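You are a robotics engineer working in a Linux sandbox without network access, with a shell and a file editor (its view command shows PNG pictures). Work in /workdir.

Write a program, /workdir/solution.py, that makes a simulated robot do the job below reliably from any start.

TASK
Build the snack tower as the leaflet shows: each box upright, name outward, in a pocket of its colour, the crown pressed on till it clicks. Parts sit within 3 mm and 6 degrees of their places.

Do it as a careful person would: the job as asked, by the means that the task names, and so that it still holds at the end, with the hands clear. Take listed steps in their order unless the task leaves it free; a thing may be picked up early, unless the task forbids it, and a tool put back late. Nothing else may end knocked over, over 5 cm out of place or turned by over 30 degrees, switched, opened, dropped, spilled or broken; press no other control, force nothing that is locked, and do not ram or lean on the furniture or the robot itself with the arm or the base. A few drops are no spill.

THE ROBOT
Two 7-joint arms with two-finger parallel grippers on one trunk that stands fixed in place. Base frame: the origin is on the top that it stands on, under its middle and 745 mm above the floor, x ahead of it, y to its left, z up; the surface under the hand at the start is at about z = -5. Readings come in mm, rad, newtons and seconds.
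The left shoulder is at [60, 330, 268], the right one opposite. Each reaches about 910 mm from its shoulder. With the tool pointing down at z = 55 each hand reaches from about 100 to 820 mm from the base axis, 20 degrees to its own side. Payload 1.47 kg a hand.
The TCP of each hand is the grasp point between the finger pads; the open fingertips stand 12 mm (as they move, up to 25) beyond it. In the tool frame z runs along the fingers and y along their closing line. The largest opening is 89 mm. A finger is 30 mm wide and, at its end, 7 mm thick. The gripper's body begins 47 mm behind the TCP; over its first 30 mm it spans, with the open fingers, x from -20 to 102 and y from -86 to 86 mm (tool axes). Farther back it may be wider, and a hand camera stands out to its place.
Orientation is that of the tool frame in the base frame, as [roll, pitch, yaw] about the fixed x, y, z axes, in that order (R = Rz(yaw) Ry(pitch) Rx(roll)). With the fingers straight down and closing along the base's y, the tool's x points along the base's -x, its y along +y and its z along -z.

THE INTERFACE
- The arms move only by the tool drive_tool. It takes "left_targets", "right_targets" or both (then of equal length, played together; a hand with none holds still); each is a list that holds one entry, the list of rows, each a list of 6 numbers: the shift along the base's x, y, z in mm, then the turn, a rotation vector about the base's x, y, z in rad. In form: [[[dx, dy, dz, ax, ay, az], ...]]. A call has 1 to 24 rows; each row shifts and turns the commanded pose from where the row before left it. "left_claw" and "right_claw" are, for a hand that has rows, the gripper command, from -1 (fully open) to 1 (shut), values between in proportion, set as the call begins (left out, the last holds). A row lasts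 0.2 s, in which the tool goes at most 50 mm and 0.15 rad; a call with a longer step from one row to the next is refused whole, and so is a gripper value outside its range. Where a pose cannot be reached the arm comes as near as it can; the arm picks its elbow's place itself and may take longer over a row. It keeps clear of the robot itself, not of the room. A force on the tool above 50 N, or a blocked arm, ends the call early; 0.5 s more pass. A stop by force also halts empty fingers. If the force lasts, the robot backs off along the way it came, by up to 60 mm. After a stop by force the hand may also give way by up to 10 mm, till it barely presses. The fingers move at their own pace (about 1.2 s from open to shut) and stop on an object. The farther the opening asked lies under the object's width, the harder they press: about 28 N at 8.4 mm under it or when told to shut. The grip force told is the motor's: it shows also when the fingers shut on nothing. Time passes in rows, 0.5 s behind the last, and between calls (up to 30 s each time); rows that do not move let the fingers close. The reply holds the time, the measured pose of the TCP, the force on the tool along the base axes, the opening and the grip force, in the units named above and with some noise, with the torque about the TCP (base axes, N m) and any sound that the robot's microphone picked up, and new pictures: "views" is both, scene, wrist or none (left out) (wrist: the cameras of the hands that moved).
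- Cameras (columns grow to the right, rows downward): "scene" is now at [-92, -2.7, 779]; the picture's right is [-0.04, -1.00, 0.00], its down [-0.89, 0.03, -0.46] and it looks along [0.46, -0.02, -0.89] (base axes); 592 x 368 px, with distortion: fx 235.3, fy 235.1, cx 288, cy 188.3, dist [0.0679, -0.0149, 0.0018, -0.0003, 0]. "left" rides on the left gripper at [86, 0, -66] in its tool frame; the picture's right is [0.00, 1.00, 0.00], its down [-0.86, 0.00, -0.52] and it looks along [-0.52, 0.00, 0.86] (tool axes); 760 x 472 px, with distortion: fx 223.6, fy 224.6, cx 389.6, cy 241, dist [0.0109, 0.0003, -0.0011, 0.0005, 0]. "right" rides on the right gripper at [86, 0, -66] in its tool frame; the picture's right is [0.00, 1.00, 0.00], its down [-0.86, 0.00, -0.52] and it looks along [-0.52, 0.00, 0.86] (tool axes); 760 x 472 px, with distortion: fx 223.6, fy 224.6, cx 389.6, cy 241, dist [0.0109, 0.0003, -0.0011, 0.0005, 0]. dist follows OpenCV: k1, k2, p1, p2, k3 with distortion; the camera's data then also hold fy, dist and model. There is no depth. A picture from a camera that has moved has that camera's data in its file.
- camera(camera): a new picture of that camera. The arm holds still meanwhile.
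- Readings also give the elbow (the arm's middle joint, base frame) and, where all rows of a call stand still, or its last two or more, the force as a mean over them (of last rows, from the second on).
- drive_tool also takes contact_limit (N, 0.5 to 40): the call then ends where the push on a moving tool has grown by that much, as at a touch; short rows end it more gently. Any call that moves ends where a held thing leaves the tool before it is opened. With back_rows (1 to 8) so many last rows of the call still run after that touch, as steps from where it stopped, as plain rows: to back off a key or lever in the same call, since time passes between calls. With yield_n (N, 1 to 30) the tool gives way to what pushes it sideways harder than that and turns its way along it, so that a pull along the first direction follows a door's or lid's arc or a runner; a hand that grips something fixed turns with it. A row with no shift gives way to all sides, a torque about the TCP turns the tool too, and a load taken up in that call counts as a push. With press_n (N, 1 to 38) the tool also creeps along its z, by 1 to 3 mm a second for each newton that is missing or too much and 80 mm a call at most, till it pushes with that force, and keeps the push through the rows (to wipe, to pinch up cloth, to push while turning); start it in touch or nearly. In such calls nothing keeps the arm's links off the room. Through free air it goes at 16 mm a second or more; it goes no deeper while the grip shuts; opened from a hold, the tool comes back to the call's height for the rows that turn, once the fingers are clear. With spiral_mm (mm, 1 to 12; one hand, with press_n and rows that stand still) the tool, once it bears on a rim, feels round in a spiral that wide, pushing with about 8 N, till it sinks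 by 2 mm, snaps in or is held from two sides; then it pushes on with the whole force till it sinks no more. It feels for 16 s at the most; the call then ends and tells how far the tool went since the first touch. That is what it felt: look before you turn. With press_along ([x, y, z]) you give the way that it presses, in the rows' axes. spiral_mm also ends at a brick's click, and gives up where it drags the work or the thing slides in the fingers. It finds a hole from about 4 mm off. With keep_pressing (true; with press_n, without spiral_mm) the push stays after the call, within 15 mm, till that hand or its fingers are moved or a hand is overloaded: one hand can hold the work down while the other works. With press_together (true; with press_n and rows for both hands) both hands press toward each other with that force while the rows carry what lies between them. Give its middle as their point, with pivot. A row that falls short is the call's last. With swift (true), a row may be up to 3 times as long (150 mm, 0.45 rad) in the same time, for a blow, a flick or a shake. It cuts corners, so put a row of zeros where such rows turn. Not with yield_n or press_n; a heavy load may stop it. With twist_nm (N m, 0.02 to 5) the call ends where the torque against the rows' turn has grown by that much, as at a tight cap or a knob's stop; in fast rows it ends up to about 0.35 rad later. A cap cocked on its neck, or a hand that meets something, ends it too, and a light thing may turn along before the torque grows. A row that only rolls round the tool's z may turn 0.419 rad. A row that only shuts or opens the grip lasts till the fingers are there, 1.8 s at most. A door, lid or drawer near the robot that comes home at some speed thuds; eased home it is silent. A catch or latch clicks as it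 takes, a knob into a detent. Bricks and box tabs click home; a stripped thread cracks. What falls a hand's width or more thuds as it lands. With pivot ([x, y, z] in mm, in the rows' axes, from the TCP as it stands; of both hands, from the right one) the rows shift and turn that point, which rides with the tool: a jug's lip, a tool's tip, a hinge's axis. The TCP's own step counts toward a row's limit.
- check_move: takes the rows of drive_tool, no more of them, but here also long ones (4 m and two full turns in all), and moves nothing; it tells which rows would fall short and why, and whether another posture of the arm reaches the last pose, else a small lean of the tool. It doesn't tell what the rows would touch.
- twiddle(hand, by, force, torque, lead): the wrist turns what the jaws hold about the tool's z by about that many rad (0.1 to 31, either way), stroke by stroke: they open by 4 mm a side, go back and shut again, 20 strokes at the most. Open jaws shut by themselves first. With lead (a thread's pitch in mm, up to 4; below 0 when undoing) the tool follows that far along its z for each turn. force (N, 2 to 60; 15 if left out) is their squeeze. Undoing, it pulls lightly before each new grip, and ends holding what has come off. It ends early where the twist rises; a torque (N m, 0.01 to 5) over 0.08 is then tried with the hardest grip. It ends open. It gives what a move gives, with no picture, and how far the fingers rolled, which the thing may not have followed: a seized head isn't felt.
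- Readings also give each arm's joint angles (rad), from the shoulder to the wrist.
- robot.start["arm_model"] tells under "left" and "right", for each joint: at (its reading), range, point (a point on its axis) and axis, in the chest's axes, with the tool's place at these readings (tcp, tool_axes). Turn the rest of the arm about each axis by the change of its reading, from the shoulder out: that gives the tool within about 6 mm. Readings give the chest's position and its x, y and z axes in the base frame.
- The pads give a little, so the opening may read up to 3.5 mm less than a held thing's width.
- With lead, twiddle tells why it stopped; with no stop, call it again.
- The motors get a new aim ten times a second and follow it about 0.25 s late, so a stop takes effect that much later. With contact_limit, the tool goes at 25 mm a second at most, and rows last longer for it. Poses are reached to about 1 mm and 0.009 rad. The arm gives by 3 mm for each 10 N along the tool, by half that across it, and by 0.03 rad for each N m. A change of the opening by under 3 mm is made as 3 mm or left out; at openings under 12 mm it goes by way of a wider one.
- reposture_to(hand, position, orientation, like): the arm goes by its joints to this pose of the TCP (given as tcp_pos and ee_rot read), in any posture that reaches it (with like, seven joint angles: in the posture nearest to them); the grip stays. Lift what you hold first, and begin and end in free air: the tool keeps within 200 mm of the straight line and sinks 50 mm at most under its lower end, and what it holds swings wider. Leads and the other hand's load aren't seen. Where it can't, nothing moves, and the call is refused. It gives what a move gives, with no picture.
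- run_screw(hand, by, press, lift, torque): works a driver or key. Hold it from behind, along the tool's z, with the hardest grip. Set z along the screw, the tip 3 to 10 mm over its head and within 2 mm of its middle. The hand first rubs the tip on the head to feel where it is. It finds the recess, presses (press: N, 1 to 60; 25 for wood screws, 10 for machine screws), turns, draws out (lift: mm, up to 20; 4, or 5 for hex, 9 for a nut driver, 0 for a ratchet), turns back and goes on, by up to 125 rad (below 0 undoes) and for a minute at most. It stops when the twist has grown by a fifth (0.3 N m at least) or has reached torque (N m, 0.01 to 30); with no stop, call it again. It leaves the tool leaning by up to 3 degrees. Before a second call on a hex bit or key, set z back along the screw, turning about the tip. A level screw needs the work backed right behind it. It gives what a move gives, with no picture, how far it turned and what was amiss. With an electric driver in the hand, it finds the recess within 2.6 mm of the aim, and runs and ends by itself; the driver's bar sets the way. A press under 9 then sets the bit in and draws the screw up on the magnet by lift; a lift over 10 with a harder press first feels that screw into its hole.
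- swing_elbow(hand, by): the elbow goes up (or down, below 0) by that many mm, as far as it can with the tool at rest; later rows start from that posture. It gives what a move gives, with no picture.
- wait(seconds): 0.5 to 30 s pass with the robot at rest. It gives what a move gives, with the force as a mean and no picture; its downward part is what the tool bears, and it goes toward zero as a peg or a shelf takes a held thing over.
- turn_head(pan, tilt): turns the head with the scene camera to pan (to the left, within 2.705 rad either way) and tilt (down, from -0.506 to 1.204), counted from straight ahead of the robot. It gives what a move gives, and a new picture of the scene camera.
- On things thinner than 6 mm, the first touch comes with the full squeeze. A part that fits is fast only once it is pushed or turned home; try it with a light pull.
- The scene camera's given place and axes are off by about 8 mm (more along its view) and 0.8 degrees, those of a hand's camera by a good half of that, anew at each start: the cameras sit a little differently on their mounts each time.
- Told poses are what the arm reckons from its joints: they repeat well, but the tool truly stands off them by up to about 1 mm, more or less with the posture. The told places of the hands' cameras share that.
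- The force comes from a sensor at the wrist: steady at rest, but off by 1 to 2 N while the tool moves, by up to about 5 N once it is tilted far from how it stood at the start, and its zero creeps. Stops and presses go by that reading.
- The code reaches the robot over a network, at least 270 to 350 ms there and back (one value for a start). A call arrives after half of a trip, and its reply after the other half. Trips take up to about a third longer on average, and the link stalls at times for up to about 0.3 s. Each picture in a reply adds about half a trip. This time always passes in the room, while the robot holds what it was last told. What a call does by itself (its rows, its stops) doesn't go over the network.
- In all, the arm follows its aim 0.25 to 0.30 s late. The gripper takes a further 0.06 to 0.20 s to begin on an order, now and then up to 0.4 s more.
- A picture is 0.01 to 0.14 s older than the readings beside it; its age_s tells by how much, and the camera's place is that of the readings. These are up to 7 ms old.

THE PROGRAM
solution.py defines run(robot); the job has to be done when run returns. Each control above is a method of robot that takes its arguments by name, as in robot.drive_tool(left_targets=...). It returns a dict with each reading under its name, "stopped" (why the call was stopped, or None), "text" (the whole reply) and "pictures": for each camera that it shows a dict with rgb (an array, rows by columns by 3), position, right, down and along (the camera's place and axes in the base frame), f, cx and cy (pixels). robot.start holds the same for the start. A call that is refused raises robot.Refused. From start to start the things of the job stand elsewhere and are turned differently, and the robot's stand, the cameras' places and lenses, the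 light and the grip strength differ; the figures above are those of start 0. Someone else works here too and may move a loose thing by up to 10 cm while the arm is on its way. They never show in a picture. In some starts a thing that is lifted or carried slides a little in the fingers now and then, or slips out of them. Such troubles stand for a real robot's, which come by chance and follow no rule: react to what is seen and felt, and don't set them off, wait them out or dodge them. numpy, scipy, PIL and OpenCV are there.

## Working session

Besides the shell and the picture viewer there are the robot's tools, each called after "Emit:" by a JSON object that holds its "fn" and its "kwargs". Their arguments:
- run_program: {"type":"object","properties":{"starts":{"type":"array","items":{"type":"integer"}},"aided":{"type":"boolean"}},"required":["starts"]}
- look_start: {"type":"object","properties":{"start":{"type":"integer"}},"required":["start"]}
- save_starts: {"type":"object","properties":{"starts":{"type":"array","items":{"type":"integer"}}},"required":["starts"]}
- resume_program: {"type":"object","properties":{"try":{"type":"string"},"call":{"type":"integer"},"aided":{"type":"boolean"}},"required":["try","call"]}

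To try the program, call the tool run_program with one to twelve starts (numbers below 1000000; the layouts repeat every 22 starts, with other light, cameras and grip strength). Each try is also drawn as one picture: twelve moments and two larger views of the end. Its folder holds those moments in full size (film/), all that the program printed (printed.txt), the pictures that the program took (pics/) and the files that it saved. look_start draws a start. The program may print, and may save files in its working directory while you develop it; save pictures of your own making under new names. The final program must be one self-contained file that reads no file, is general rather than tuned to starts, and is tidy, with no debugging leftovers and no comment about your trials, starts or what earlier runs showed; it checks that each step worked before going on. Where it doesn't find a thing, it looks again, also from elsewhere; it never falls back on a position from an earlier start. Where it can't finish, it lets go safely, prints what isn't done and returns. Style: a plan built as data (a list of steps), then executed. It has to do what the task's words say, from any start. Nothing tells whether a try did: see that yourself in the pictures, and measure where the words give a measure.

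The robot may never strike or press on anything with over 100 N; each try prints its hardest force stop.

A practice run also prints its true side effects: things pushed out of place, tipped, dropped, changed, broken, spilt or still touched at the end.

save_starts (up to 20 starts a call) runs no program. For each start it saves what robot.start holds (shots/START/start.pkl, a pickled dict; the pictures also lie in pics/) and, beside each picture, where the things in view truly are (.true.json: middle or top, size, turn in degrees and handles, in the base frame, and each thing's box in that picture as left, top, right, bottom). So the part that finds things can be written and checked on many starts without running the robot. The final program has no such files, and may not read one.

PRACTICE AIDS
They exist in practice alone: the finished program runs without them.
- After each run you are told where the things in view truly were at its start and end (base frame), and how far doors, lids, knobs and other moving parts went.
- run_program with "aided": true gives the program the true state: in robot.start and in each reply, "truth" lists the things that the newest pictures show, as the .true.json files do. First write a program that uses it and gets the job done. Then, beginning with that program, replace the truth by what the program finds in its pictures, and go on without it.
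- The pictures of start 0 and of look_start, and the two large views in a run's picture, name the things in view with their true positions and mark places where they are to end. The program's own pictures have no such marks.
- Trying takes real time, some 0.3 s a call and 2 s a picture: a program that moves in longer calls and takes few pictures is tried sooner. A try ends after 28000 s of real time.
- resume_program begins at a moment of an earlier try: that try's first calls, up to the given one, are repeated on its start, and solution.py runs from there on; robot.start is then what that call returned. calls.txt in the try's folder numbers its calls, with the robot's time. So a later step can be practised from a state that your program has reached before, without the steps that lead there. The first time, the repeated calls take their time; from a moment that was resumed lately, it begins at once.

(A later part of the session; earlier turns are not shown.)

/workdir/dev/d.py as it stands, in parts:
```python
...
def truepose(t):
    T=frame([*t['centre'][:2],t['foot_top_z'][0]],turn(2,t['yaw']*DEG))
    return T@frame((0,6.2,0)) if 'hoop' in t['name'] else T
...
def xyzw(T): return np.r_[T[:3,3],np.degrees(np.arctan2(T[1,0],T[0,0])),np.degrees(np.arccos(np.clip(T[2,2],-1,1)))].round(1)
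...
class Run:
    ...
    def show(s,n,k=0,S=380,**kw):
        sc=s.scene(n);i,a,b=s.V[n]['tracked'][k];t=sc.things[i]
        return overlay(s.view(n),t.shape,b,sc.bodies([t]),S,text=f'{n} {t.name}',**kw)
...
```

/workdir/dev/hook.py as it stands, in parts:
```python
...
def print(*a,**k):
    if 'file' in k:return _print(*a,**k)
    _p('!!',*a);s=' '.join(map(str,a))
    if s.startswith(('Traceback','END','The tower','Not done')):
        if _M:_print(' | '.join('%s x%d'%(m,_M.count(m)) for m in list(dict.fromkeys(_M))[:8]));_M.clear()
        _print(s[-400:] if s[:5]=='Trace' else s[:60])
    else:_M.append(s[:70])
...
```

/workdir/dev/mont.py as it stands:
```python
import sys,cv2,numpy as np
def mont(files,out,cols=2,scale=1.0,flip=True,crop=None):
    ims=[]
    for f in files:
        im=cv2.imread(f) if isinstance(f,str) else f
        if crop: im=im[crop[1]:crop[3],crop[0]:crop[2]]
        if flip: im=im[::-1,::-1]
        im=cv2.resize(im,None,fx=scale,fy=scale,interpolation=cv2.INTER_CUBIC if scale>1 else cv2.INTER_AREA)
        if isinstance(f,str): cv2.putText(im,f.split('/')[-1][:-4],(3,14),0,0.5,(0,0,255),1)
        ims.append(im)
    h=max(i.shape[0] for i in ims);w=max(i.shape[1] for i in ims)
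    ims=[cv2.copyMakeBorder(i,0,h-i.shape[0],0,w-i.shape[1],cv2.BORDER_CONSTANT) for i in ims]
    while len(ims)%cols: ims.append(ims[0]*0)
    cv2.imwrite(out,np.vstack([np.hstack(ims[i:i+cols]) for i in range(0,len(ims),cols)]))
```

View /tmp/a.png

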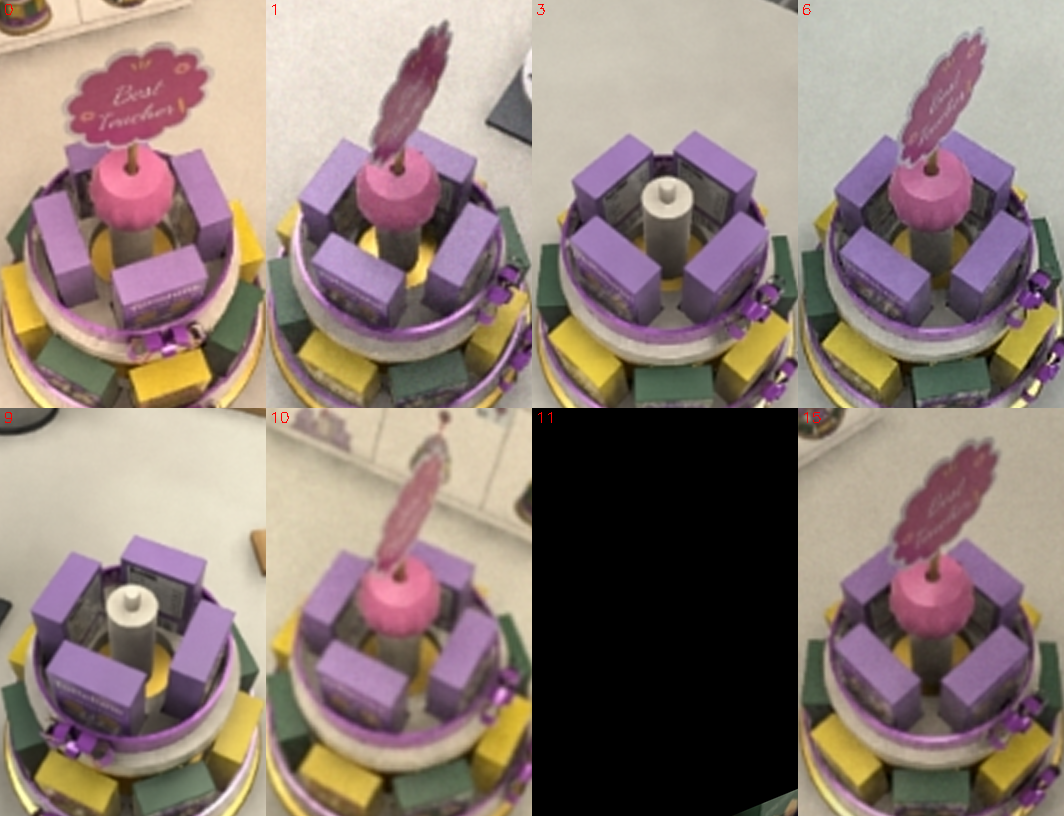

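```bash
cd /workdir/runs; sed -n '/STEP.*fit tier/,/STEP.*purple/p' 019_start0/trace.txt | cut -c1-150; echo; sed -n '/STEP.*fit small hoop/,$p' 019_start11/trace.txt | cut -c1-170 | head -24; echo; sed -n '/STEP.*fit large hoop/,/STEP.*fit tier/p' 019_start1/trace.txt | grep -v "track base" | cut -c1-170;  echo; sed -n '/STEP.*fit large hoop/,/STEP.*fit tier/p' 019_start3/trace.txt | grep -v "track base" | cut -c1-170
```

```text
STEP call 265 t586 fit tier
MOVE call 265 t586 tier right 0 c0 w24 g0 lean 0/0 [ 506.  -117.7   -4.5] [294.1   7.2  88.3]
   track tier [78] OK m1.86 q1.24 s1.12 w3859 n247 [-0.5 -0.2  0.5 -0.   0.  -0. ]
   track tier [79] OK m1.51 q0.70 s1.09 w7019 n227 [ 0.4  0.   0.1 -0.   0.  -0. ]
   feel (5,) False [-0.5  0.1  0.3 -0.  -0.  -0. ] [0.  0.  0.4]
   held gap 23.9 F 22.8 [0.7 0.  0.1 0.  0.  0. ]
   track tier [80] OK m1.69 q1.16 s0.99 w8594 n173 [-0.1 -0.2 -0.3  0.1 -0.2 -0.1]
   track base [80] OK m1.19 q0.52 s0.88 w3708 n430 [ 0.4 -0.6 -0.3  0.  -0.  -0. ]
   feel (5,) False [ 0.5  0.6  1.2 -0.1  0.1 -0. ] [ 0.1  0.2 -0.2]
   track tier [81] OK m1.46 q0.79 s0.98 w8766 n173 [ 0.1 -0.   0.1 -0.   0.  -0. ]
   track base [81] OK m1.34 q0.75 s0.89 w7250 n323 [ 0.  -0.   0.2  0.  -0.  -0. ]
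   feel (2, 4) True [ 0.4  0.8 17.6 -0.2 -0.3 -0. ] [-0.4 -0.4  0.8]
   track tier [82] OK m1.55 q0.96 s0.98 w8176 n173 [-0.3  0.2 -0.2 -0.1 -0.2  0. ]
   track base [82] OK m1.25 q0.57 s0.90 w6413 n315 [-0.   0.1 -0.1 -0.  -0.   0.1]
   feel (2, 4) True [ 0.7  0.8 18.   0.2 -0.1 -0. ] [ 0.  -0.5  0.9]
   call 287 drive_tool stopped in row 3 (right hand): it sank and bears again, or is held from two sides; the commanded pose is now the measured one N
   SPIRAL 287 ['the right tool went since the first touch: [0.1, -1.8, -13.8]', 'stopped in row 3 (right hand): it sank and bears again, or is held fr
   track base [83] OK m1.31 q0.63 s0.94 w4842 n396 [-0.2 -0.2  0.3  0.  -0.  -0.1]
   track tier [83] OK m2.05 q1.49 s1.16 w3380 n246 [-0.4  0.2  0.2  0.  -0.  -0. ]
STEP call 290 t637 fit purple box

STEP call 418 t948 fit small hoop
MOVE call 418 t948 small hoop right 0 c2 w40 g0 lean 0/0 [ 537.2 -296.8   -2.6] [333.5  -9.7 108.9]
   track small hoop [114] OK m1.64 q0.78 s1.18 w3006 n221 [-0.2  0.  -0.4  0.   0.   0. ]
   track small hoop [115] OK m1.60 q1.04 s0.98 w7792 n142 [ 0.1 -0.1 -0.5 -0.   0.   1.5]
   feel (5,) False [-0.5  0.1  0.6 -0.2 -0.   0.4] [-0.4  0.5 -0.6]
   held gap 35.6 F 11.0 [0.5 0.  0.5 0.  0.  0. ]
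   track small hoop [116] OK m1.24 q0.44 s0.98 w13727 n111 [ 0.8  0.5 -0.6 -0.1 -0.1  0.4]
   track tier [116] OK m1.59 q0.98 s1.00 w5917 n430 [ 0.2 -0.2 -0.5 -0.   0.  -0.2] off [ 0.6 -0.4 -1.7 -0.2 -0.1  0.6]
   feel (5,) False [ 0.4  0.3 -0.8  0.3 -0.2  0. ] [-0.1  0.2 -0.4]
   track small hoop [117] OK m1.29 q0.49 s1.00 w13938 n111 [-0.   0.4  0.4 -0.1 -0.8  0.2]
   track tier [117] OK m1.64 q1.04 s1.02 w12742 n420 [ 0.   0.3  0.3  0.  -0.  -0. ] off [ 0.9 -0.4 -2.  -0.2 -0.1  0.7]
   feel (2, 4) True [ 0.1  0.4  3.3  0.1 -0.1  0.3] [-0.3  0.7  0.8]
   track tier [118] OK m1.23 q0.80 s0.75 w6031 n399 [ 0.7 -0.4 -0.6 -0.   0.   0. ] off [ 0.5  0.3 -1.4 -0.2 -0.1  0.6]
   track small hoop [118] OK m1.22 q0.62 s0.85 w1370 n75 [-0.9 -3.3 -0.4  0.   0.   0. ]
STEP call 438 t988 centre small hoop
   track base [119, 120, 121] OK m1.15 q0.65 s0.76 w31406 n3337 [ 0.5  0.2  0.7 -0.  -0.   0. ]
   track small hoop [119, 120, 121] LOST m0.63 q-0.02 s0.64 w3437 n366 [ 1.9 -1.  -2.9 -0.4 -0.4  0. ] off [-3.3 -0.9  0.4 -0.  -0.  -0. ]
!! centre small hoop: a small hoop is out of its seat
!! centre small hoop: the small hoop is nowhere to be seen
!! centre small hoop: the small hoop is nowhere to be seen
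   POSTURE 497 [1.04, 0.01, -0.0, 2.11, 0.0, 1.03, -0.97] [0.61, 0.01, 0.43, 2.1, -0.01, 1.03, -0.96]
!! centre small hoop: the small hoop is nowhere to be seen
!! centre small hoop: the small hoop is nowhere to be seen
!! centre small hoop: the small hoop is nowhere to be seen

STEP call 237 t530 fit large hoop
MOVE call 237 t530 large hoop right 0 c4 w52 g0 lean 0/0 [ 151.1 -614.9   -6.9] [ 321.1 -370.6   23.7]
   track large hoop [69] OK m1.39 q0.87 s0.87 w3643 n170 [ 0.5  0.2 -0.3  0.  -0.  -1.5]
   track large hoop [70] OK m1.75 q1.24 s1.01 w8888 n108 [-0.4 -0.  -0.   0.   0.   0. ]
   feel (5,) False [-0.  -0.3 -0.   0.  -0.2 -0.1] [0.  0.  0.1]
   held gap 52.0 F 22.4 [-0.1  0.   0.4  0.   0.   0. ]
   track large hoop [71] OK m1.40 q0.63 s1.02 w14282 n104 [-2.5 -0.4  7.   0.  -3.9 -0.2]
   feel (5,) False [-0.1 -0.4 -0.1 -0.1 -0.   0.1] [ 0.  -0.2  0.1]
   track large hoop [72] OK m1.38 q0.54 s1.05 w13962 n105 [ 0.  -0.  -0.2  0.   0.2 -0. ]
   feel (2, 4) True [ 0.  -0.3  2.4  0.1 -0.2  0.1] [-0.3 -0.2  1.2]
   track large hoop [73] OK m1.23 q0.36 s1.01 w708 n20 [ 1.5 -0.2  0.3  0.   0.   0. ]
STEP call 257 t570 centre large hoop
   track large hoop [74, 75, 76] OK m1.37 q0.82 s0.88 w2796 n287 [ 0.1 -0.  -0.7 -0.   0.2 -0. ] off [-0.1  1.5  0.5 -0.2 -0.1  0. ]
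MOVE call 264 t584 large hoop left 0 c3 w52 g0 lean 0/0 [ 321.1 -372.    24.2] [ 321.  -370.5   23.7]
   track large hoop [77] OK m1.15 q0.09 s1.10 w573 n17 [-0.1  0.1  0.6  0.   0.   0. ] off [-0.   1.4 -0.1 -0.2 -0.1  0. ]
   track large hoop [78] LOST m0.02 q0.04 s0.00 w589 n4 [0. 0. 0. 0. 0. 0.] off [-0.   1.4 -0.1 -0.2 -0.1  0. ]
!! centre large hoop: a part is no longer where it was
   track large hoop [82, 83, 84] OK m1.31 q0.72 s0.88 w3090 n308 [ 0.4  0.4 -0.8 -0.3  0.3  0. ] off [ 0.   1.4  0.9 -0.3 -0.3  1.5]
MOVE call 287 t641 large hoop left 0 c4 w52 g0 lean 0/0 [ 321.  -371.9   24.6] [ 321.  -370.5   23.7]
   track large hoop [85] OK m1.14 q-0.03 s1.16 w446 n17 [ 0.3 -0.   0.9  0.   0.   0. ] off [ 0.   1.6  0.  -0.3 -0.3  1.5]
   track large hoop [86] LOST m0.20 q0.33 s0.00 w706 n8 [-0.1 -0.1  0.   0.   0.   0. ] off [ 0.   1.6  0.  -0.3 -0.3  1.5]
!! centre large hoop: a part is no longer where it was
   track large hoop [90, 91, 92] OK m1.43 q0.86 s0.92 w2856 n238 [-0.1  0.  -0.4  0.1 -0.  -0. ] off [-0.1  1.6  0.4 -0.1  0.1 -1.5]
MOVE call 310 t701 large hoop left 0 c4 w52 g0 lean 0/0 [ 321.2 -372.2   24. ] [ 321.2 -370.6   23.6]
   track large hoop [93] OK m1.46 q0.38 s1.23 w574 n18 [-0.2  0.3  0.6  0.   0.   0. ] off [ 0.2  1.4 -0.2 -0.1  0.1 -1.5]
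   track large hoop [94] OK m0.95 q0.42 s0.70 w560 n3 [0. 0. 0. 0. 0. 0.] off [ 0.2  1.4 -0.2 -0.1  0.1 -1.5]
   feel (5,) False [-0.2  0.4 -0.5 -0.3 -0.2 -0. ] [-0.3  0.2 -0.4]
   held gap 52.0 F 27.6 [ 0.   0.  -0.3  0.   0.   0. ]
   feel (5,) False [ 0.2 -0.2 -0.8  0.2 -0.1 -0. ] [-0.4  0.3 -0.5]
   feel (2, 8) False [ 0.1 -0.6  4.4 -0.2  0.1 -0. ] [-0.3  2.5  4.9]
   track large hoop [95] OK m1.04 q0.01 s1.03 w657 n15 [ 1.1 -1.2 -0.2  0.   0.   0. ]
   track large hoop [96, 97, 98] OK m1.42 q0.82 s0.93 w2645 n278 [-0.2  0.2 -0.7 -0.1 -0.4 -0. ] off [-0.9  1.3  0.9  0.1 -0.4  0. ]
STEP call 334 t754 fit tier

STEP call 247 t560 fit large hoop
MOVE call 247 t560 large hoop right RELAY c9 w4 g8 lean 0/0 [ 266.6 -329.1  -10.6] [320.  98. -11.]
   track large hoop [73] OK m1.75 q1.15 s1.06 w3676 n223 [-0.7  0.1 -1.   0.   0.   0. ]
   track large hoop [74] LOST m-0.49 q-0.91 s0.06 w5954 n194 [-0.4  0.9 -0.9  0.   0.   0. ]
!! fit large hoop: a part is no longer where it was
MOVE call 259 t587 large hoop left 0 c21 w52 g3 lean 15/15 [ 331.4 -327.3  -10.5] [ 273.9 -114.6   20.9]
   track large hoop [77] OK m1.60 q1.09 s0.94 w3441 n104 [-1.5 -0.8 -0.2  0.4  0.   1.4]
   track large hoop [78] OK m1.69 q1.28 s0.93 w9105 n100 [ 0.2  0.3 -0.4 -0.4 -0.  -1.4]
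   feel (5,) False [-0.  -0.3 -0.1  0.1  0.1  0.2] [-0.2 -0.1  0.5]
   held gap 51.2 F 27.3 [-0.1  0.   0.2  0.   0.   0. ]
   track large hoop [79] OK m1.56 q0.73 s1.13 w14154 n99 [-0.3  0.1 -0.6 -0.   0.4  0. ]
   feel (5,) False [-0.   0.2 -0.2  0.  -0.1 -0.2] [-0.1  0.3  0.5]
   track large hoop [80] OK m1.50 q0.60 s1.14 w15412 n100 [-0.3  0.3 -0.  -0.1  0.2  0.2]
   feel (2, 4) True [0.3 0.  4.  0.1 0.2 0.3] [-0.3  0.6  1.1]
   track large hoop [81] LOST m0.13 q0.22 s0.00 w276 n6 [0. 0. 0. 0. 0. 0.]
!! fit large hoop: the large hoop did not stay where it was put
STEP call 292 t665 centre large hoop
   track large hoop [85, 86, 87] OK m1.46 q0.77 s0.99 w2823 n242 [-0.2  0.4  0.8  0.3 -0.1 -0. ] off [-0.5  0.9  0.2  0.2  0.3  1.5]
STEP call 298 t681 fit tier
```

```bash
cd /workdir/runs; for n in 3 6 11; do grep -B8 -A2 "slipped" 019_start$n/trace.txt | grep -v track | cut -c1-150; done; grep -B8 -A4 "did not get" 019_start0/trace.txt | cut -c1-260; head -3 019_start0/calls.txt | cut -c1-200
```

```text
MOVE call 355 t789 purple box right 90 c8 w42 g2 lean 0/0 [244.2 264.6 -10.7] [ 267.1 -151.5   88.4]
   feel (5,) False [-0.1  0.1 -0.  -0.2 -0.2 -0.1] [ 0.8 -0.4 -0.3]
   held gap 41.6 F 15.7 [0.1 0.  0.3 0.  0.  0. ]
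   call 364 drive_tool stopped in row 6 (right hand): the held thing left the tool; the commanded pose is now the measured one None
!! fit purple box: the purple box slipped out of the hand
MOVE call 376 t832 purple box right 90 c8 w42 g2 lean 0/0 [243.9 264.4 -10.5] [ 267.1 -151.5   88.4]
MOVE call 342 t758 purple box right 270 c1 w42 g1 lean 0/0 [332.8   2.4  -1.2] [ 322.8 -187.1   96.3]
   feel (5,) False [-0.4  0.6 -0.4  0.1  0.2  0.1] [-0.1 -0.1 -0.2]
   held gap 41.2 F 12.9 [-0.6  0.  -0.1  0.   0.   0. ]
   call 352 reposture_to stopped (right hand): the held thing left the tool; the commanded pose is now the measured one thud
   POSTURE 352 [0.5, -0.62, -0.0, 2.47, -0.0, 1.3, -1.15] [0.72, -0.28, 0.0, 2.34, -0.01, 1.06, -1.36]
!! fit purple box: the purple box slipped out of the hand
MOVE call 359 t795 purple box right 270 c1 w42 g1 lean 0/0 [331.4 -13.4  -0.8] [ 322.8 -187.1   96.3]
STEP call 49 t141 stand base
STEP call 49 t141 fit drum
MOVE call 49 t141 drum left 0 c0 w56 g0 lean 0/0 [273.2 124.4  -1.7] [334.   -9.2  11.9]
   feel (5,) False [ 0.2 -0.7 -0.   0.2  0.   0.2] [0.1 0.1 0. ]
   held gap 55.6 F 21.2 [-0.5  0.   0.7  0.   0.   0. ]
   call 58 drive_tool stopped in row 6 (left hand): the held thing left the tool; the commanded pose is now the measured one None
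!! fit drum: the drum slipped out of the hand
MOVE call 66 t188 drum right 0 c0 w56 g0 lean 0/0 [270.  123.9  -2. ] [334.   -9.2  11.9]
   feel (5,) False [-0.9 -0.4 -1.  -0.3  0.  -0.4] [-0.1  0.3 -0.2]
   track purple box [92] OK m1.92 q1.07 s1.28 w6997 n53 [-0.3  0.   0.   0.  -0.5  0. ]
   track tier [92] OK m1.55 q0.89 s1.02 w1580 n127 [-0.2 -0.   0.5  0.  -0.   0. ] off [ 0.3  0.5 -0.3  0.   0.  -0.3]
   feel (2, 4) True [-0.2 -0.4 18.   0.2 -0.   0.2] [-0.1  0.3 -0.2]
   track purple box [93] OK m1.96 q1.13 s1.28 w5680 n53 [-0.3 -0.  -0.2 -0.  -0.6 -0. ]
   track tier [93] OK m1.58 q0.89 s1.04 w1560 n126 [-0.2 -0.2  0.   0.   0.  -0.2] off [ 0.1  0.3 -0.4  0.   0.  -0.1]
   feel (2, 4) True [-0.4 -0.6 18.9  0.2 -0.1 -0.1] [-0.3  0.4  0.9]
   SPIRAL 332 ['the left tool went since the first touch: [-3.4, 3.9, -6.9]']
!! fit purple box: the left hand did not get where it was sent
   track purple box [94] OK m1.78 q0.81 s1.29 w5417 n53 [ -9.    0.   -7.9  -0.  -16.5  -0. ]
   feel (5,) False [ 0.7 -0.8 -1.2 -0.2 -0.1  0. ] [0.  0.6 0. ]
   track purple box [95] OK m1.75 q1.04 s1.13 w6007 n53 [ 0.3  0.  -0.6 -0.  -0.6  0. ]
   feel (2, 4) True [ 0.2 -0.9  4.3 -0.2 -0.1  0. ] [-0.3  0.5  0.9]
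1 2.5 s reposture_to
2 5.3 s reposture_to
3 8.9 s reposture_to
```

```bash
cd /workdir/dev; cat > err.py <<'E'
# my base / tier estimate minus truth through a run
from d import *
np.set_printoptions(precision=1)
for d in sorted(glob.glob(f'/workdir/runs/{sys.argv[1]}*')):
    R=Run(d.split('/')[-1]);o=[];last=None
    for n in range(22,len(R.V)):
        st=R.V[n]['state']
        if st['done']==last or st['done'] not in(3,5,6,8,9,11,13):continue
        T={x['name']:truepose(x) for x in R.V[n]['truth']}
        if 'tower base' not in T:continue
        last=st['done'];r=[]
        for i,nm in ((0,'tower base'),(1,'upper tier'))[:1+(last>8)]:
            if nm in T:e=xyzw(st['things'][i]['pose'])-xyzw(T[nm]);e[3]=(e[3]+45)%90-45;r.append(' '.join('%.1f'%x for x in e[:4]))
        o.append(f'{last}:'+' / '.join(r))
    print(d.split('_')[-1],' | '.join(o))
E
python3 err.py 019
```

```text
start0 3:1.2 -0.1 0.8 0.1 | 5:0.6 0.5 1.0 0.2 | 6:0.8 -0.1 0.8 0.1 | 8:1.0 -0.1 0.5 0.1 | 9:0.3 0.0 0.4 0.2 / -0.3 0.0 0.0 0.2 | 11:0.7 0.0 0.4 0.1 / 1.0 -0.5 -0.1 0.3 | 13:1.1 -0.1 0.9 0.2 / 0.7 0.4 0.0 0.4
start1 3:-0.3 -1.1 -0.2 -0.4 | 5:0.1 -1.2 0.2 -0.4 | 6:0.1 -0.6 -0.3 -0.4 | 8:0.0 -0.7 -0.3 -0.4 | 9:0.2 -0.4 -0.5 -0.5 / 0.1 0.2 -1.0 -0.5 | 11:0.5 -0.3 0.1 -0.5 / -0.1 0.2 -1.3 -0.5 | 13:0.5 -0.5 0.4 -0.4 / 0.8 0.1 -1.2 -0.6
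start10 3:-0.1 1.5 0.0 0.5 | 5:-0.1 0.7 -0.2 0.4 | 6:-0.1 0.9 -0.4 0.3 | 8:-0.3 0.6 -0.7 0.3 | 9:-0.4 0.8 -0.6 0.3 / -1.3 0.0 -1.1 0.2 | 11:-0.4 0.3 -0.3 0.3 / -1.0 0.0 -1.1 0.5 | 13:-0.3 0.6 1.7 0.2 / -0.2 0.7 -1.2 -0.4
start11 3:-0.2 -0.3 0.5 -0.5 | 5:-0.1 -0.1 0.3 -0.6 | 6:0.2 -0.4 0.1 -0.7 | 8:0.0 -0.3 0.2 -0.7 | 9:0.3 -0.1 0.7 -0.6 / -0.1 0.1 0.2 0.1 | 11:0.2 0.5 1.7 -0.7 / -0.5 0.3 -0.5 -0.3
start15 3:-0.3 1.0 0.2 -0.2 | 5:-0.1 0.5 -0.5 0.0 | 6:-0.1 0.8 0.0 -0.1 | 8:-0.2 0.7 0.1 -0.1 | 9:0.2 0.8 0.3 -0.1 / 0.3 0.1 -0.4 0.0 | 11:0.0 1.2 1.0 -0.2 / -0.2 0.4 -0.8 0.2 | 13:0.4 1.3 2.0 0.0 / 0.1 0.2 -1.1 0.2
start3 3:-0.2 0.3 0.4 0.1 | 5:1.3 0.2 1.3 -0.5 | 6:0.9 0.4 0.9 -0.5 | 8:1.0 0.4 1.1 -0.4 | 9:1.4 0.4 1.1 -0.6 / 1.1 0.3 1.3 0.0 | 11:1.8 0.3 2.2 -0.5 / 1.8 0.0 0.8 -0.1 | 13:1.8 0.2 2.3 -0.5 / 1.2 0.3 0.8 0.4
start6 3:0.0 0.3 0.0 -0.3 | 5:0.4 0.6 0.0 -0.2 | 6:0.0 0.4 0.1 -0.3 | 8:-0.2 0.3 0.2 -0.3 | 9:0.1 0.1 0.1 -0.3 / -0.2 -0.8 -0.6 -0.4 | 11:0.4 0.4 0.8 -0.3 / 0.0 -0.1 -0.6 -0.5 | 13:-0.1 0.5 3.8 -0.4 / 0.1 0.1 -1.2 -0.4
start9 3:0.8 1.8 1.0 0.0 | 5:0.7 1.7 0.8 0.1 | 6:0.6 1.3 0.3 0.1 | 8:0.7 1.7 0.3 0.1 | 9:0.7 2.2 0.6 0.1 / 0.0 1.7 0.3 -0.1 | 11:-0.3 1.9 0.7 0.0 / 0.2 1.8 0.6 0.5 | 13:-0.1 2.7 1.5 0.0 / -0.3 1.2 0.0 -1.2
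```

```bash
cd /workdir/runs; grep -B18 "did not get" 019_start0/trace.txt | cut -c1-200 | head -11; echo; grep -h "feel (2, 4)" 019*/trace.txt | sed 's/\[/ /g;s/\]/ /g' | awk '$7>8' ; grep -c SPIRAL 019*/trace.txt; cd ../dev; cat > t27.py <<'E'
from d import *
R=Run('019_start0');ims=[]
for n in (92,93):
    ims+=[R.show(n,0,S=400),R.show(n,1,S=400)]
    for k in (0,1):print(xyzw(R.V[n]['tracked'][k][2]))
    print([(x['name'],x['centre'],x['yaw'],x['tilt']) for x in R.V[n]['truth'] if x['centre'][2]>110])
cv2.imwrite('/tmp/a.png',np.hstack(ims))
E
python3 t27.py
```

```text
   feel (2, 4) True [ 0.5  0.3  4.5  0.   0.  -0. ] [-0.1  0.   1.1]
   track tier [88] OK m1.67 q0.93 s1.11 w2245 n198 [ 0.   0.3  0.3 -0.  -0.   0.3] off [ 0.2  0.5 -0.1  0.   0.  -0.3]
   track purple box [88] OK m1.78 q1.08 s1.13 w1453 n82 [-0.1 -0.4 -0.1  0.   0.  -0.2]
MOVE call 309 t674 purple box left 180 c2 w42 g1 lean 0/0 [425.1 341.9  -4.8] [330.   15.5  93.1]
   track purple box [89] OK m1.84 q0.98 s1.25 w1749 n101 [ 0.7  0.4 -0.9  0.   0.   0. ]
   track purple box [90] OK m1.80 q1.05 s1.16 w4460 n101 [-0.1 -0.3  0.7 -0.  -0.  -0. ]
   feel (5,) False [-0.1  0.7 -0.6 -0.1 -0.1 -0.1] [-0.1  0.4  0.2]
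   held gap 41.2 F 10.6 [-0.5  0.  -0.8  0.   0.   0. ]
   track purple box [91] OK m1.95 q1.17 s1.25 w6782 n53 [ 0.1  0.  -0.9  0.  -0.8  0. ]
   track tier [91] OK m1.67 q0.84 s1.16 w372 n157 [ 0.2  0.1 -0.3  0.  -0.  -0. ] off [ 0.3  0.7  0.2  0.   0.  -0.3]
   feel (5,) False [-0.9 -0.4 -1.  -0.3  0.  -0.4] [-0.1  0.3 -0.2]

   feel (2, 4) True   0.4  0.8 17.6 -0.2 -0.3 -0.    -0.4 -0.4  0.8 
   feel (2, 4) True   0.7  0.8 18.   0.2 -0.1 -0.     0.  -0.5  0.9 
   feel (2, 4) True  -0.2 -0.4 18.   0.2 -0.   0.2   -0.1  0.3 -0.2 
   feel (2, 4) True  -0.4 -0.6 18.9  0.2 -0.1 -0.1   -0.3  0.4  0.9 
   feel (2, 4) True   0.3  0.3 17.7 -0.   0.1 -0.1   -0.6 -0.4 -0.4 
   feel (2, 4) True   0.3  0.4 18.   0.3 -0.1  0.2   -0.5 -0.3 -0.1 
   feel (2, 4) True   0.6 -0.4 17.2 -0.2  0.  -0.     0.3  0.4 -0.6 
   feel (2, 4) True   0.2 -0.9 17.7  0.1  0.1  0.2   0.3 0.9 0.1 
   feel (2, 4) True  -0.2 -0.5 21.3 -0.1 -0.1  0.    -0.3  0.   0.7 
   feel (2, 4) True  -0.7  0.  11.6 -0.2 -0.2  0.1   -0.1  0.2 -1.  
   feel (2, 4) True  -1.   0.3 18.8 -0.1  0.  -0.2    0.1  0.2 -0.6 
   feel (2, 4) True  -0.3  0.3 18.8 -0.1  0.   0.    -1.   0.1 -0.6 
   feel (2, 4) True   0.2  0.2 17.6  0.  -0.  -0.    -0.9 -0.7  0.3 
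   feel (2, 4) True  -0.1  0.5 17.6  0.1 -0.1  0.1   -0.7 -0.5  0.2 
   feel (2, 4) True  -0.4 -0.6 18.7 -0.1 -0.1 -0.4   -0.1 -0.4  0.  
   feel (2, 4) True   1.1  1.  20.2 -0.3  0.3 -0.3   -0.3 -0.1  1.1 
   feel (2, 4) True   0.  -0.4 17.2  0.  -0.  -0.    -0.2 -0.1 -0.3 
   feel (2, 4) True   0.2 -0.5 17.6  0.2  0.  -0.2   -0.3  0.3  0.2 
   feel (2, 4) True  -0.1 -0.2 19.7 -0.  -0.1 -0.1   -0.1 -0.2 -0.2 
   feel (2, 4) True   0.4  0.3 20.1  0.2 -0.2 -0.2    0.2 -0.9  0.3 
   feel (2, 4) True   0.4 -0.2 11.8 -0.2 -0.2  0.2    0.2 -2.1 -0.7 
   feel (2, 4) True   1.1 -0.4 20.7  0.4 -0.  -0.    -0.3  0.5  0.7 
   feel (2, 4) True   0.9 -0.5 20.7 -0.1  0.1  0.3   -0.1  0.3  0.7 
   feel (2, 4) True   0.2 -0.5 21.3  0.   0.1 -0.1   -0.2 -0.5  1.1 
   feel (2, 4) True  -1.1 -0.4 19.4  0.   0.1 -0.4   -0.4 -1.3  0.8 
   feel (2, 4) True   0.4 -0.9 19.7  0.3 -0.2 -0.1   -0.1 -0.6  0.2 
019_start0/trace.txt:2
019_start1/trace.txt:1
019_start10/trace.txt:1
019_start11/trace.txt:1
019_start15/trace.txt:1
019_start3/trace.txt:3
019_start6/trace.txt:0
019_start9/trace.txt:0
[329.2  14.7 115.7 102.5   0.6]
[293.9   7.2  87.9 -77.2   0. ]
[('upper tier', [294.0, 7.0, 129.0], 13.0, 0), ('coconut snack box', [329.0, 15.0, 146.0], 102.0, 0), ('coconut snack box', [258.0, -1.0, 124.0], -77.0, 0)]
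[328.6  15.2 116.7 103.    0.7]
[293.7   7.3  87.8 -76.9   0. ]
[('upper tier', [294.0, 7.0, 129.0], 13.0, 0), ('coconut snack box', [328.0, 15.0, 147.0], 103.0, 0), ('coconut snack box', [258.0, -1.0, 124.0], -77.0, 0)]
```

View /tmp/a.png

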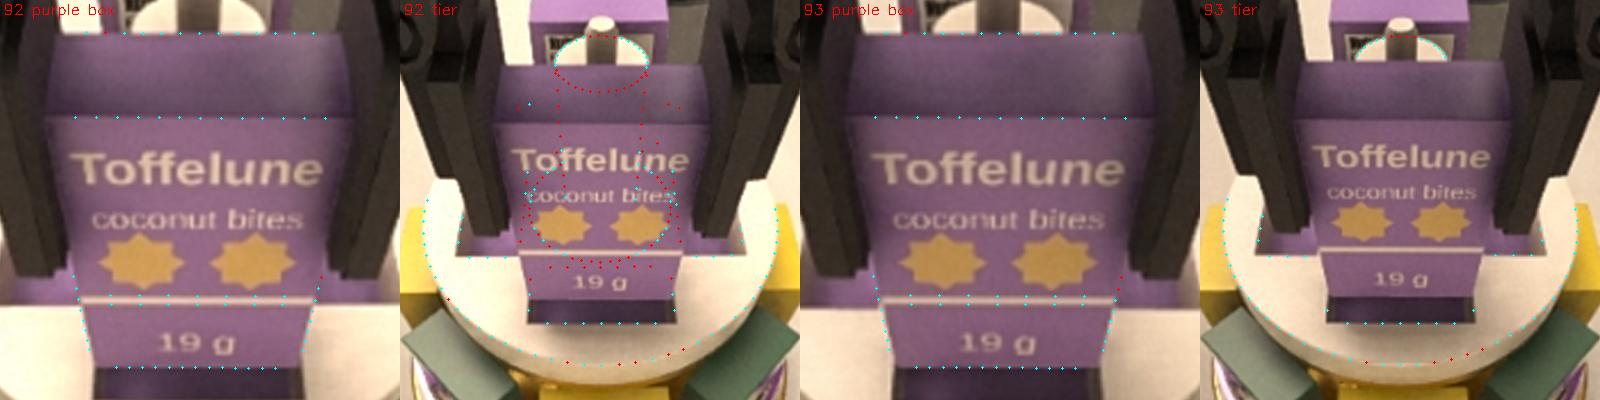

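```bash
cd /workdir; cat > solution.py <<'E'
import numpy as np
def run(robot):
    np.set_printoptions(suppress=True,precision=1,linewidth=200)
    aim=np.array(robot.start['right_tcp_pos'],float)
    def go(d,n,**k):
        nonlocal aim
        r=robot.drive_tool(right_targets=[[list(np.r_[np.array(d)/n,0,0,0])]*n],**k);aim=aim+d
        return '%.1f %.1f %.1f'%tuple(np.array(r['right_tcp_pos'])-aim)
    print('big',[go(d,3) for d in ([-60,-60,0],[0,0,-40],[0,0,40],[0,0,-40],[0,0,40])])
    print('zero',[go([0,0,0],1) for k in range(5)])
    print('down2',[go([0,0,-2],1) for k in range(8)])
    print('feel2',[go([0,0,-2],1,contact_limit=4) for k in range(8)])
    print('feel6',[go([0,0,-6],3,contact_limit=4) for k in range(8)])
    print('tiny',[go([.3,0,0],1) for k in range(6)],[go([-.3,0,0],1) for k in range(6)])
    print('updown',[(go([0,0,25],1),go([0,0,-25],13,contact_limit=4)) for k in range(5)])
E
```

```text
(no output)
```

Emit:
{"fn": "run_program", "kwargs": {"starts": [0], "aided": true}}

```text
start 0: the program ran to its end; ended at 79 s after 56 calls; force stops 0; side effects: none; picture: runs/020_start0/film.png
truly, at the start (base frame, mm): tower base middle [293.0, 7.0, 10.0], turned -77.0 degrees; tower drum middle [428.0, 194.0, 43.0], turned 77.0 degrees; upper tier middle [506.0, -117.0, 36.0], turned -77.0 degrees; wafer snack box middle [213.0, 163.0, 33.0], turned -170.0 degrees; cracker snack box middle [269.0, 173.0, 33.0], turned 111.0 degrees; wafer snack box middle [126.0, 27.0, 33.0], turned -55.0 degrees; cracker snack box middle [169.0, 228.0, 33.0], turned 25.0 degrees; wafer snack box middle [179.0, 298.0, 33.0], turned -112.0 degrees; cracker snack box middle [369.0, 402.0, 33.0], turned 99.0 degrees; wafer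 snack box middle [459.0, 1.0, 33.0], turned -64.0 degrees; cracker snack box middle [110.0, 81.0, 33.0], turned 32.0 degrees; coconut snack box middle [69.0, 198.0, 26.0], turned -138.0 degrees; coconut snack box middle [253.0, 347.0, 26.0], turned -79.0 degrees; coconut snack box middle [424.0, 342.0, 26.0], turned -135.0 degrees; coconut snack box middle [256.0, 233.0, 26.0], turned 179.0 degrees; large ribbon hoop middle [336.0, -205.0, 14.0], turned -77.0 degrees
truly, at the end (base frame, mm): tower base middle [293.0, 7.0, 10.0], turned -77.0 degrees; tower drum middle [428.0, 194.0, 43.0], turned 77.0 degrees; upper tier middle [506.0, -117.0, 36.0], turned -77.0 degrees; wafer snack box middle [213.0, 163.0, 33.0], turned -170.0 degrees; cracker snack box middle [269.0, 173.0, 33.0], turned 111.0 degrees; wafer snack box middle [126.0, 27.0, 33.0], turned -55.0 degrees; cracker snack box middle [169.0, 228.0, 33.0], turned 25.0 degrees; wafer snack box middle [179.0, 298.0, 33.0], turned -112.0 degrees; cracker snack box middle [369.0, 402.0, 33.0], turned 99.0 degrees; wafer snack box middle [459.0, 1.0, 33.0], turned -64.0 degrees; cracker snack box middle [110.0, 81.0, 33.0], turned 32.0 degrees; coconut snack box middle [69.0, 198.0, 26.0], turned -138.0 degrees; coconut snack box middle [253.0, 347.0, 26.0], turned -79.0 degrees; coconut snack box middle [424.0, 342.0, 26.0], turned -135.0 degrees; coconut snack box middle [256.0, 233.0, 26.0], turned 179.0 degrees; large ribbon hoop middle [336.0, -205.0, 14.0], turned -77.0 degrees
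big ['0.0 -0.9 0.2', '0.4 -0.3 0.1', '-0.1 -0.3 0.5', '0.2 -0.2 0.5', '-0.2 -0.5 0.4']
zero ['-0.3 -0.4 0.1', '-0.3 -0.4 0.1', '-0.3 -0.4 0.1', '-0.3 -0.4 0.1', '-0.3 -0.4 0.1']
down2 ['-0.4 -0.3 0.0', '-0.5 -0.5 0.0', '-0.4 -0.5 -0.3', '-0.3 -0.4 0.6', '-0.1 -0.1 0.4', '-0.2 -0.1 0.4', '-0.2 -0.3 -0.1', '-0.1 -0.3 0.0']
feel2 ['-0.3 -0.3 -0.1', '-0.1 -0.4 -0.1', '-0.1 -0.4 -0.1', '-0.1 -0.5 -0.2', '-0.1 -0.6 -0.3', '-0.1 -0.4 -0.4', '0.1 -0.4 0.4', '0.1 -0.4 0.3']
feel6 ['0.0 -0.5 0.2', '-0.7 0.0 -0.4', '-0.4 -0.2 0.2', '-0.1 0.0 -0.5', '0.1 -0.2 -0.3', '0.4 -0.1 0.6', '0.5 0.2 -0.5', '-0.2 -0.1 0.2']
tiny ['-0.5 0.0 0.3', '0.1 -0.2 0.2', '-0.3 -0.2 0.3', '-0.6 -0.2 0.3', '0.3 -0.3 0.3', '-0.1 -0.2 0.3'] ['0.2 -0.2 0.3', '0.5 -0.2 0.3', '-0.4 0.0 0.3', '0.0 -0.1 0.2', '0.3 -0.1 0.2', '-0.4 -0.2 0.2']
updown [('-0.1 -0.1 0.1', '0.0 -0.3 0.2'), ('0.2 -0.3 0.4', '-0.2 -0.5 0.2'), ('-0.1 -0.4 1.2', '0.2 -0.2 0.4'), ('-0.5 -0.6 1.0', '-0.2 -0.2 1.3'), ('0.5 -0.2 2.2', '-0.1 -0.2 1.3')]
```

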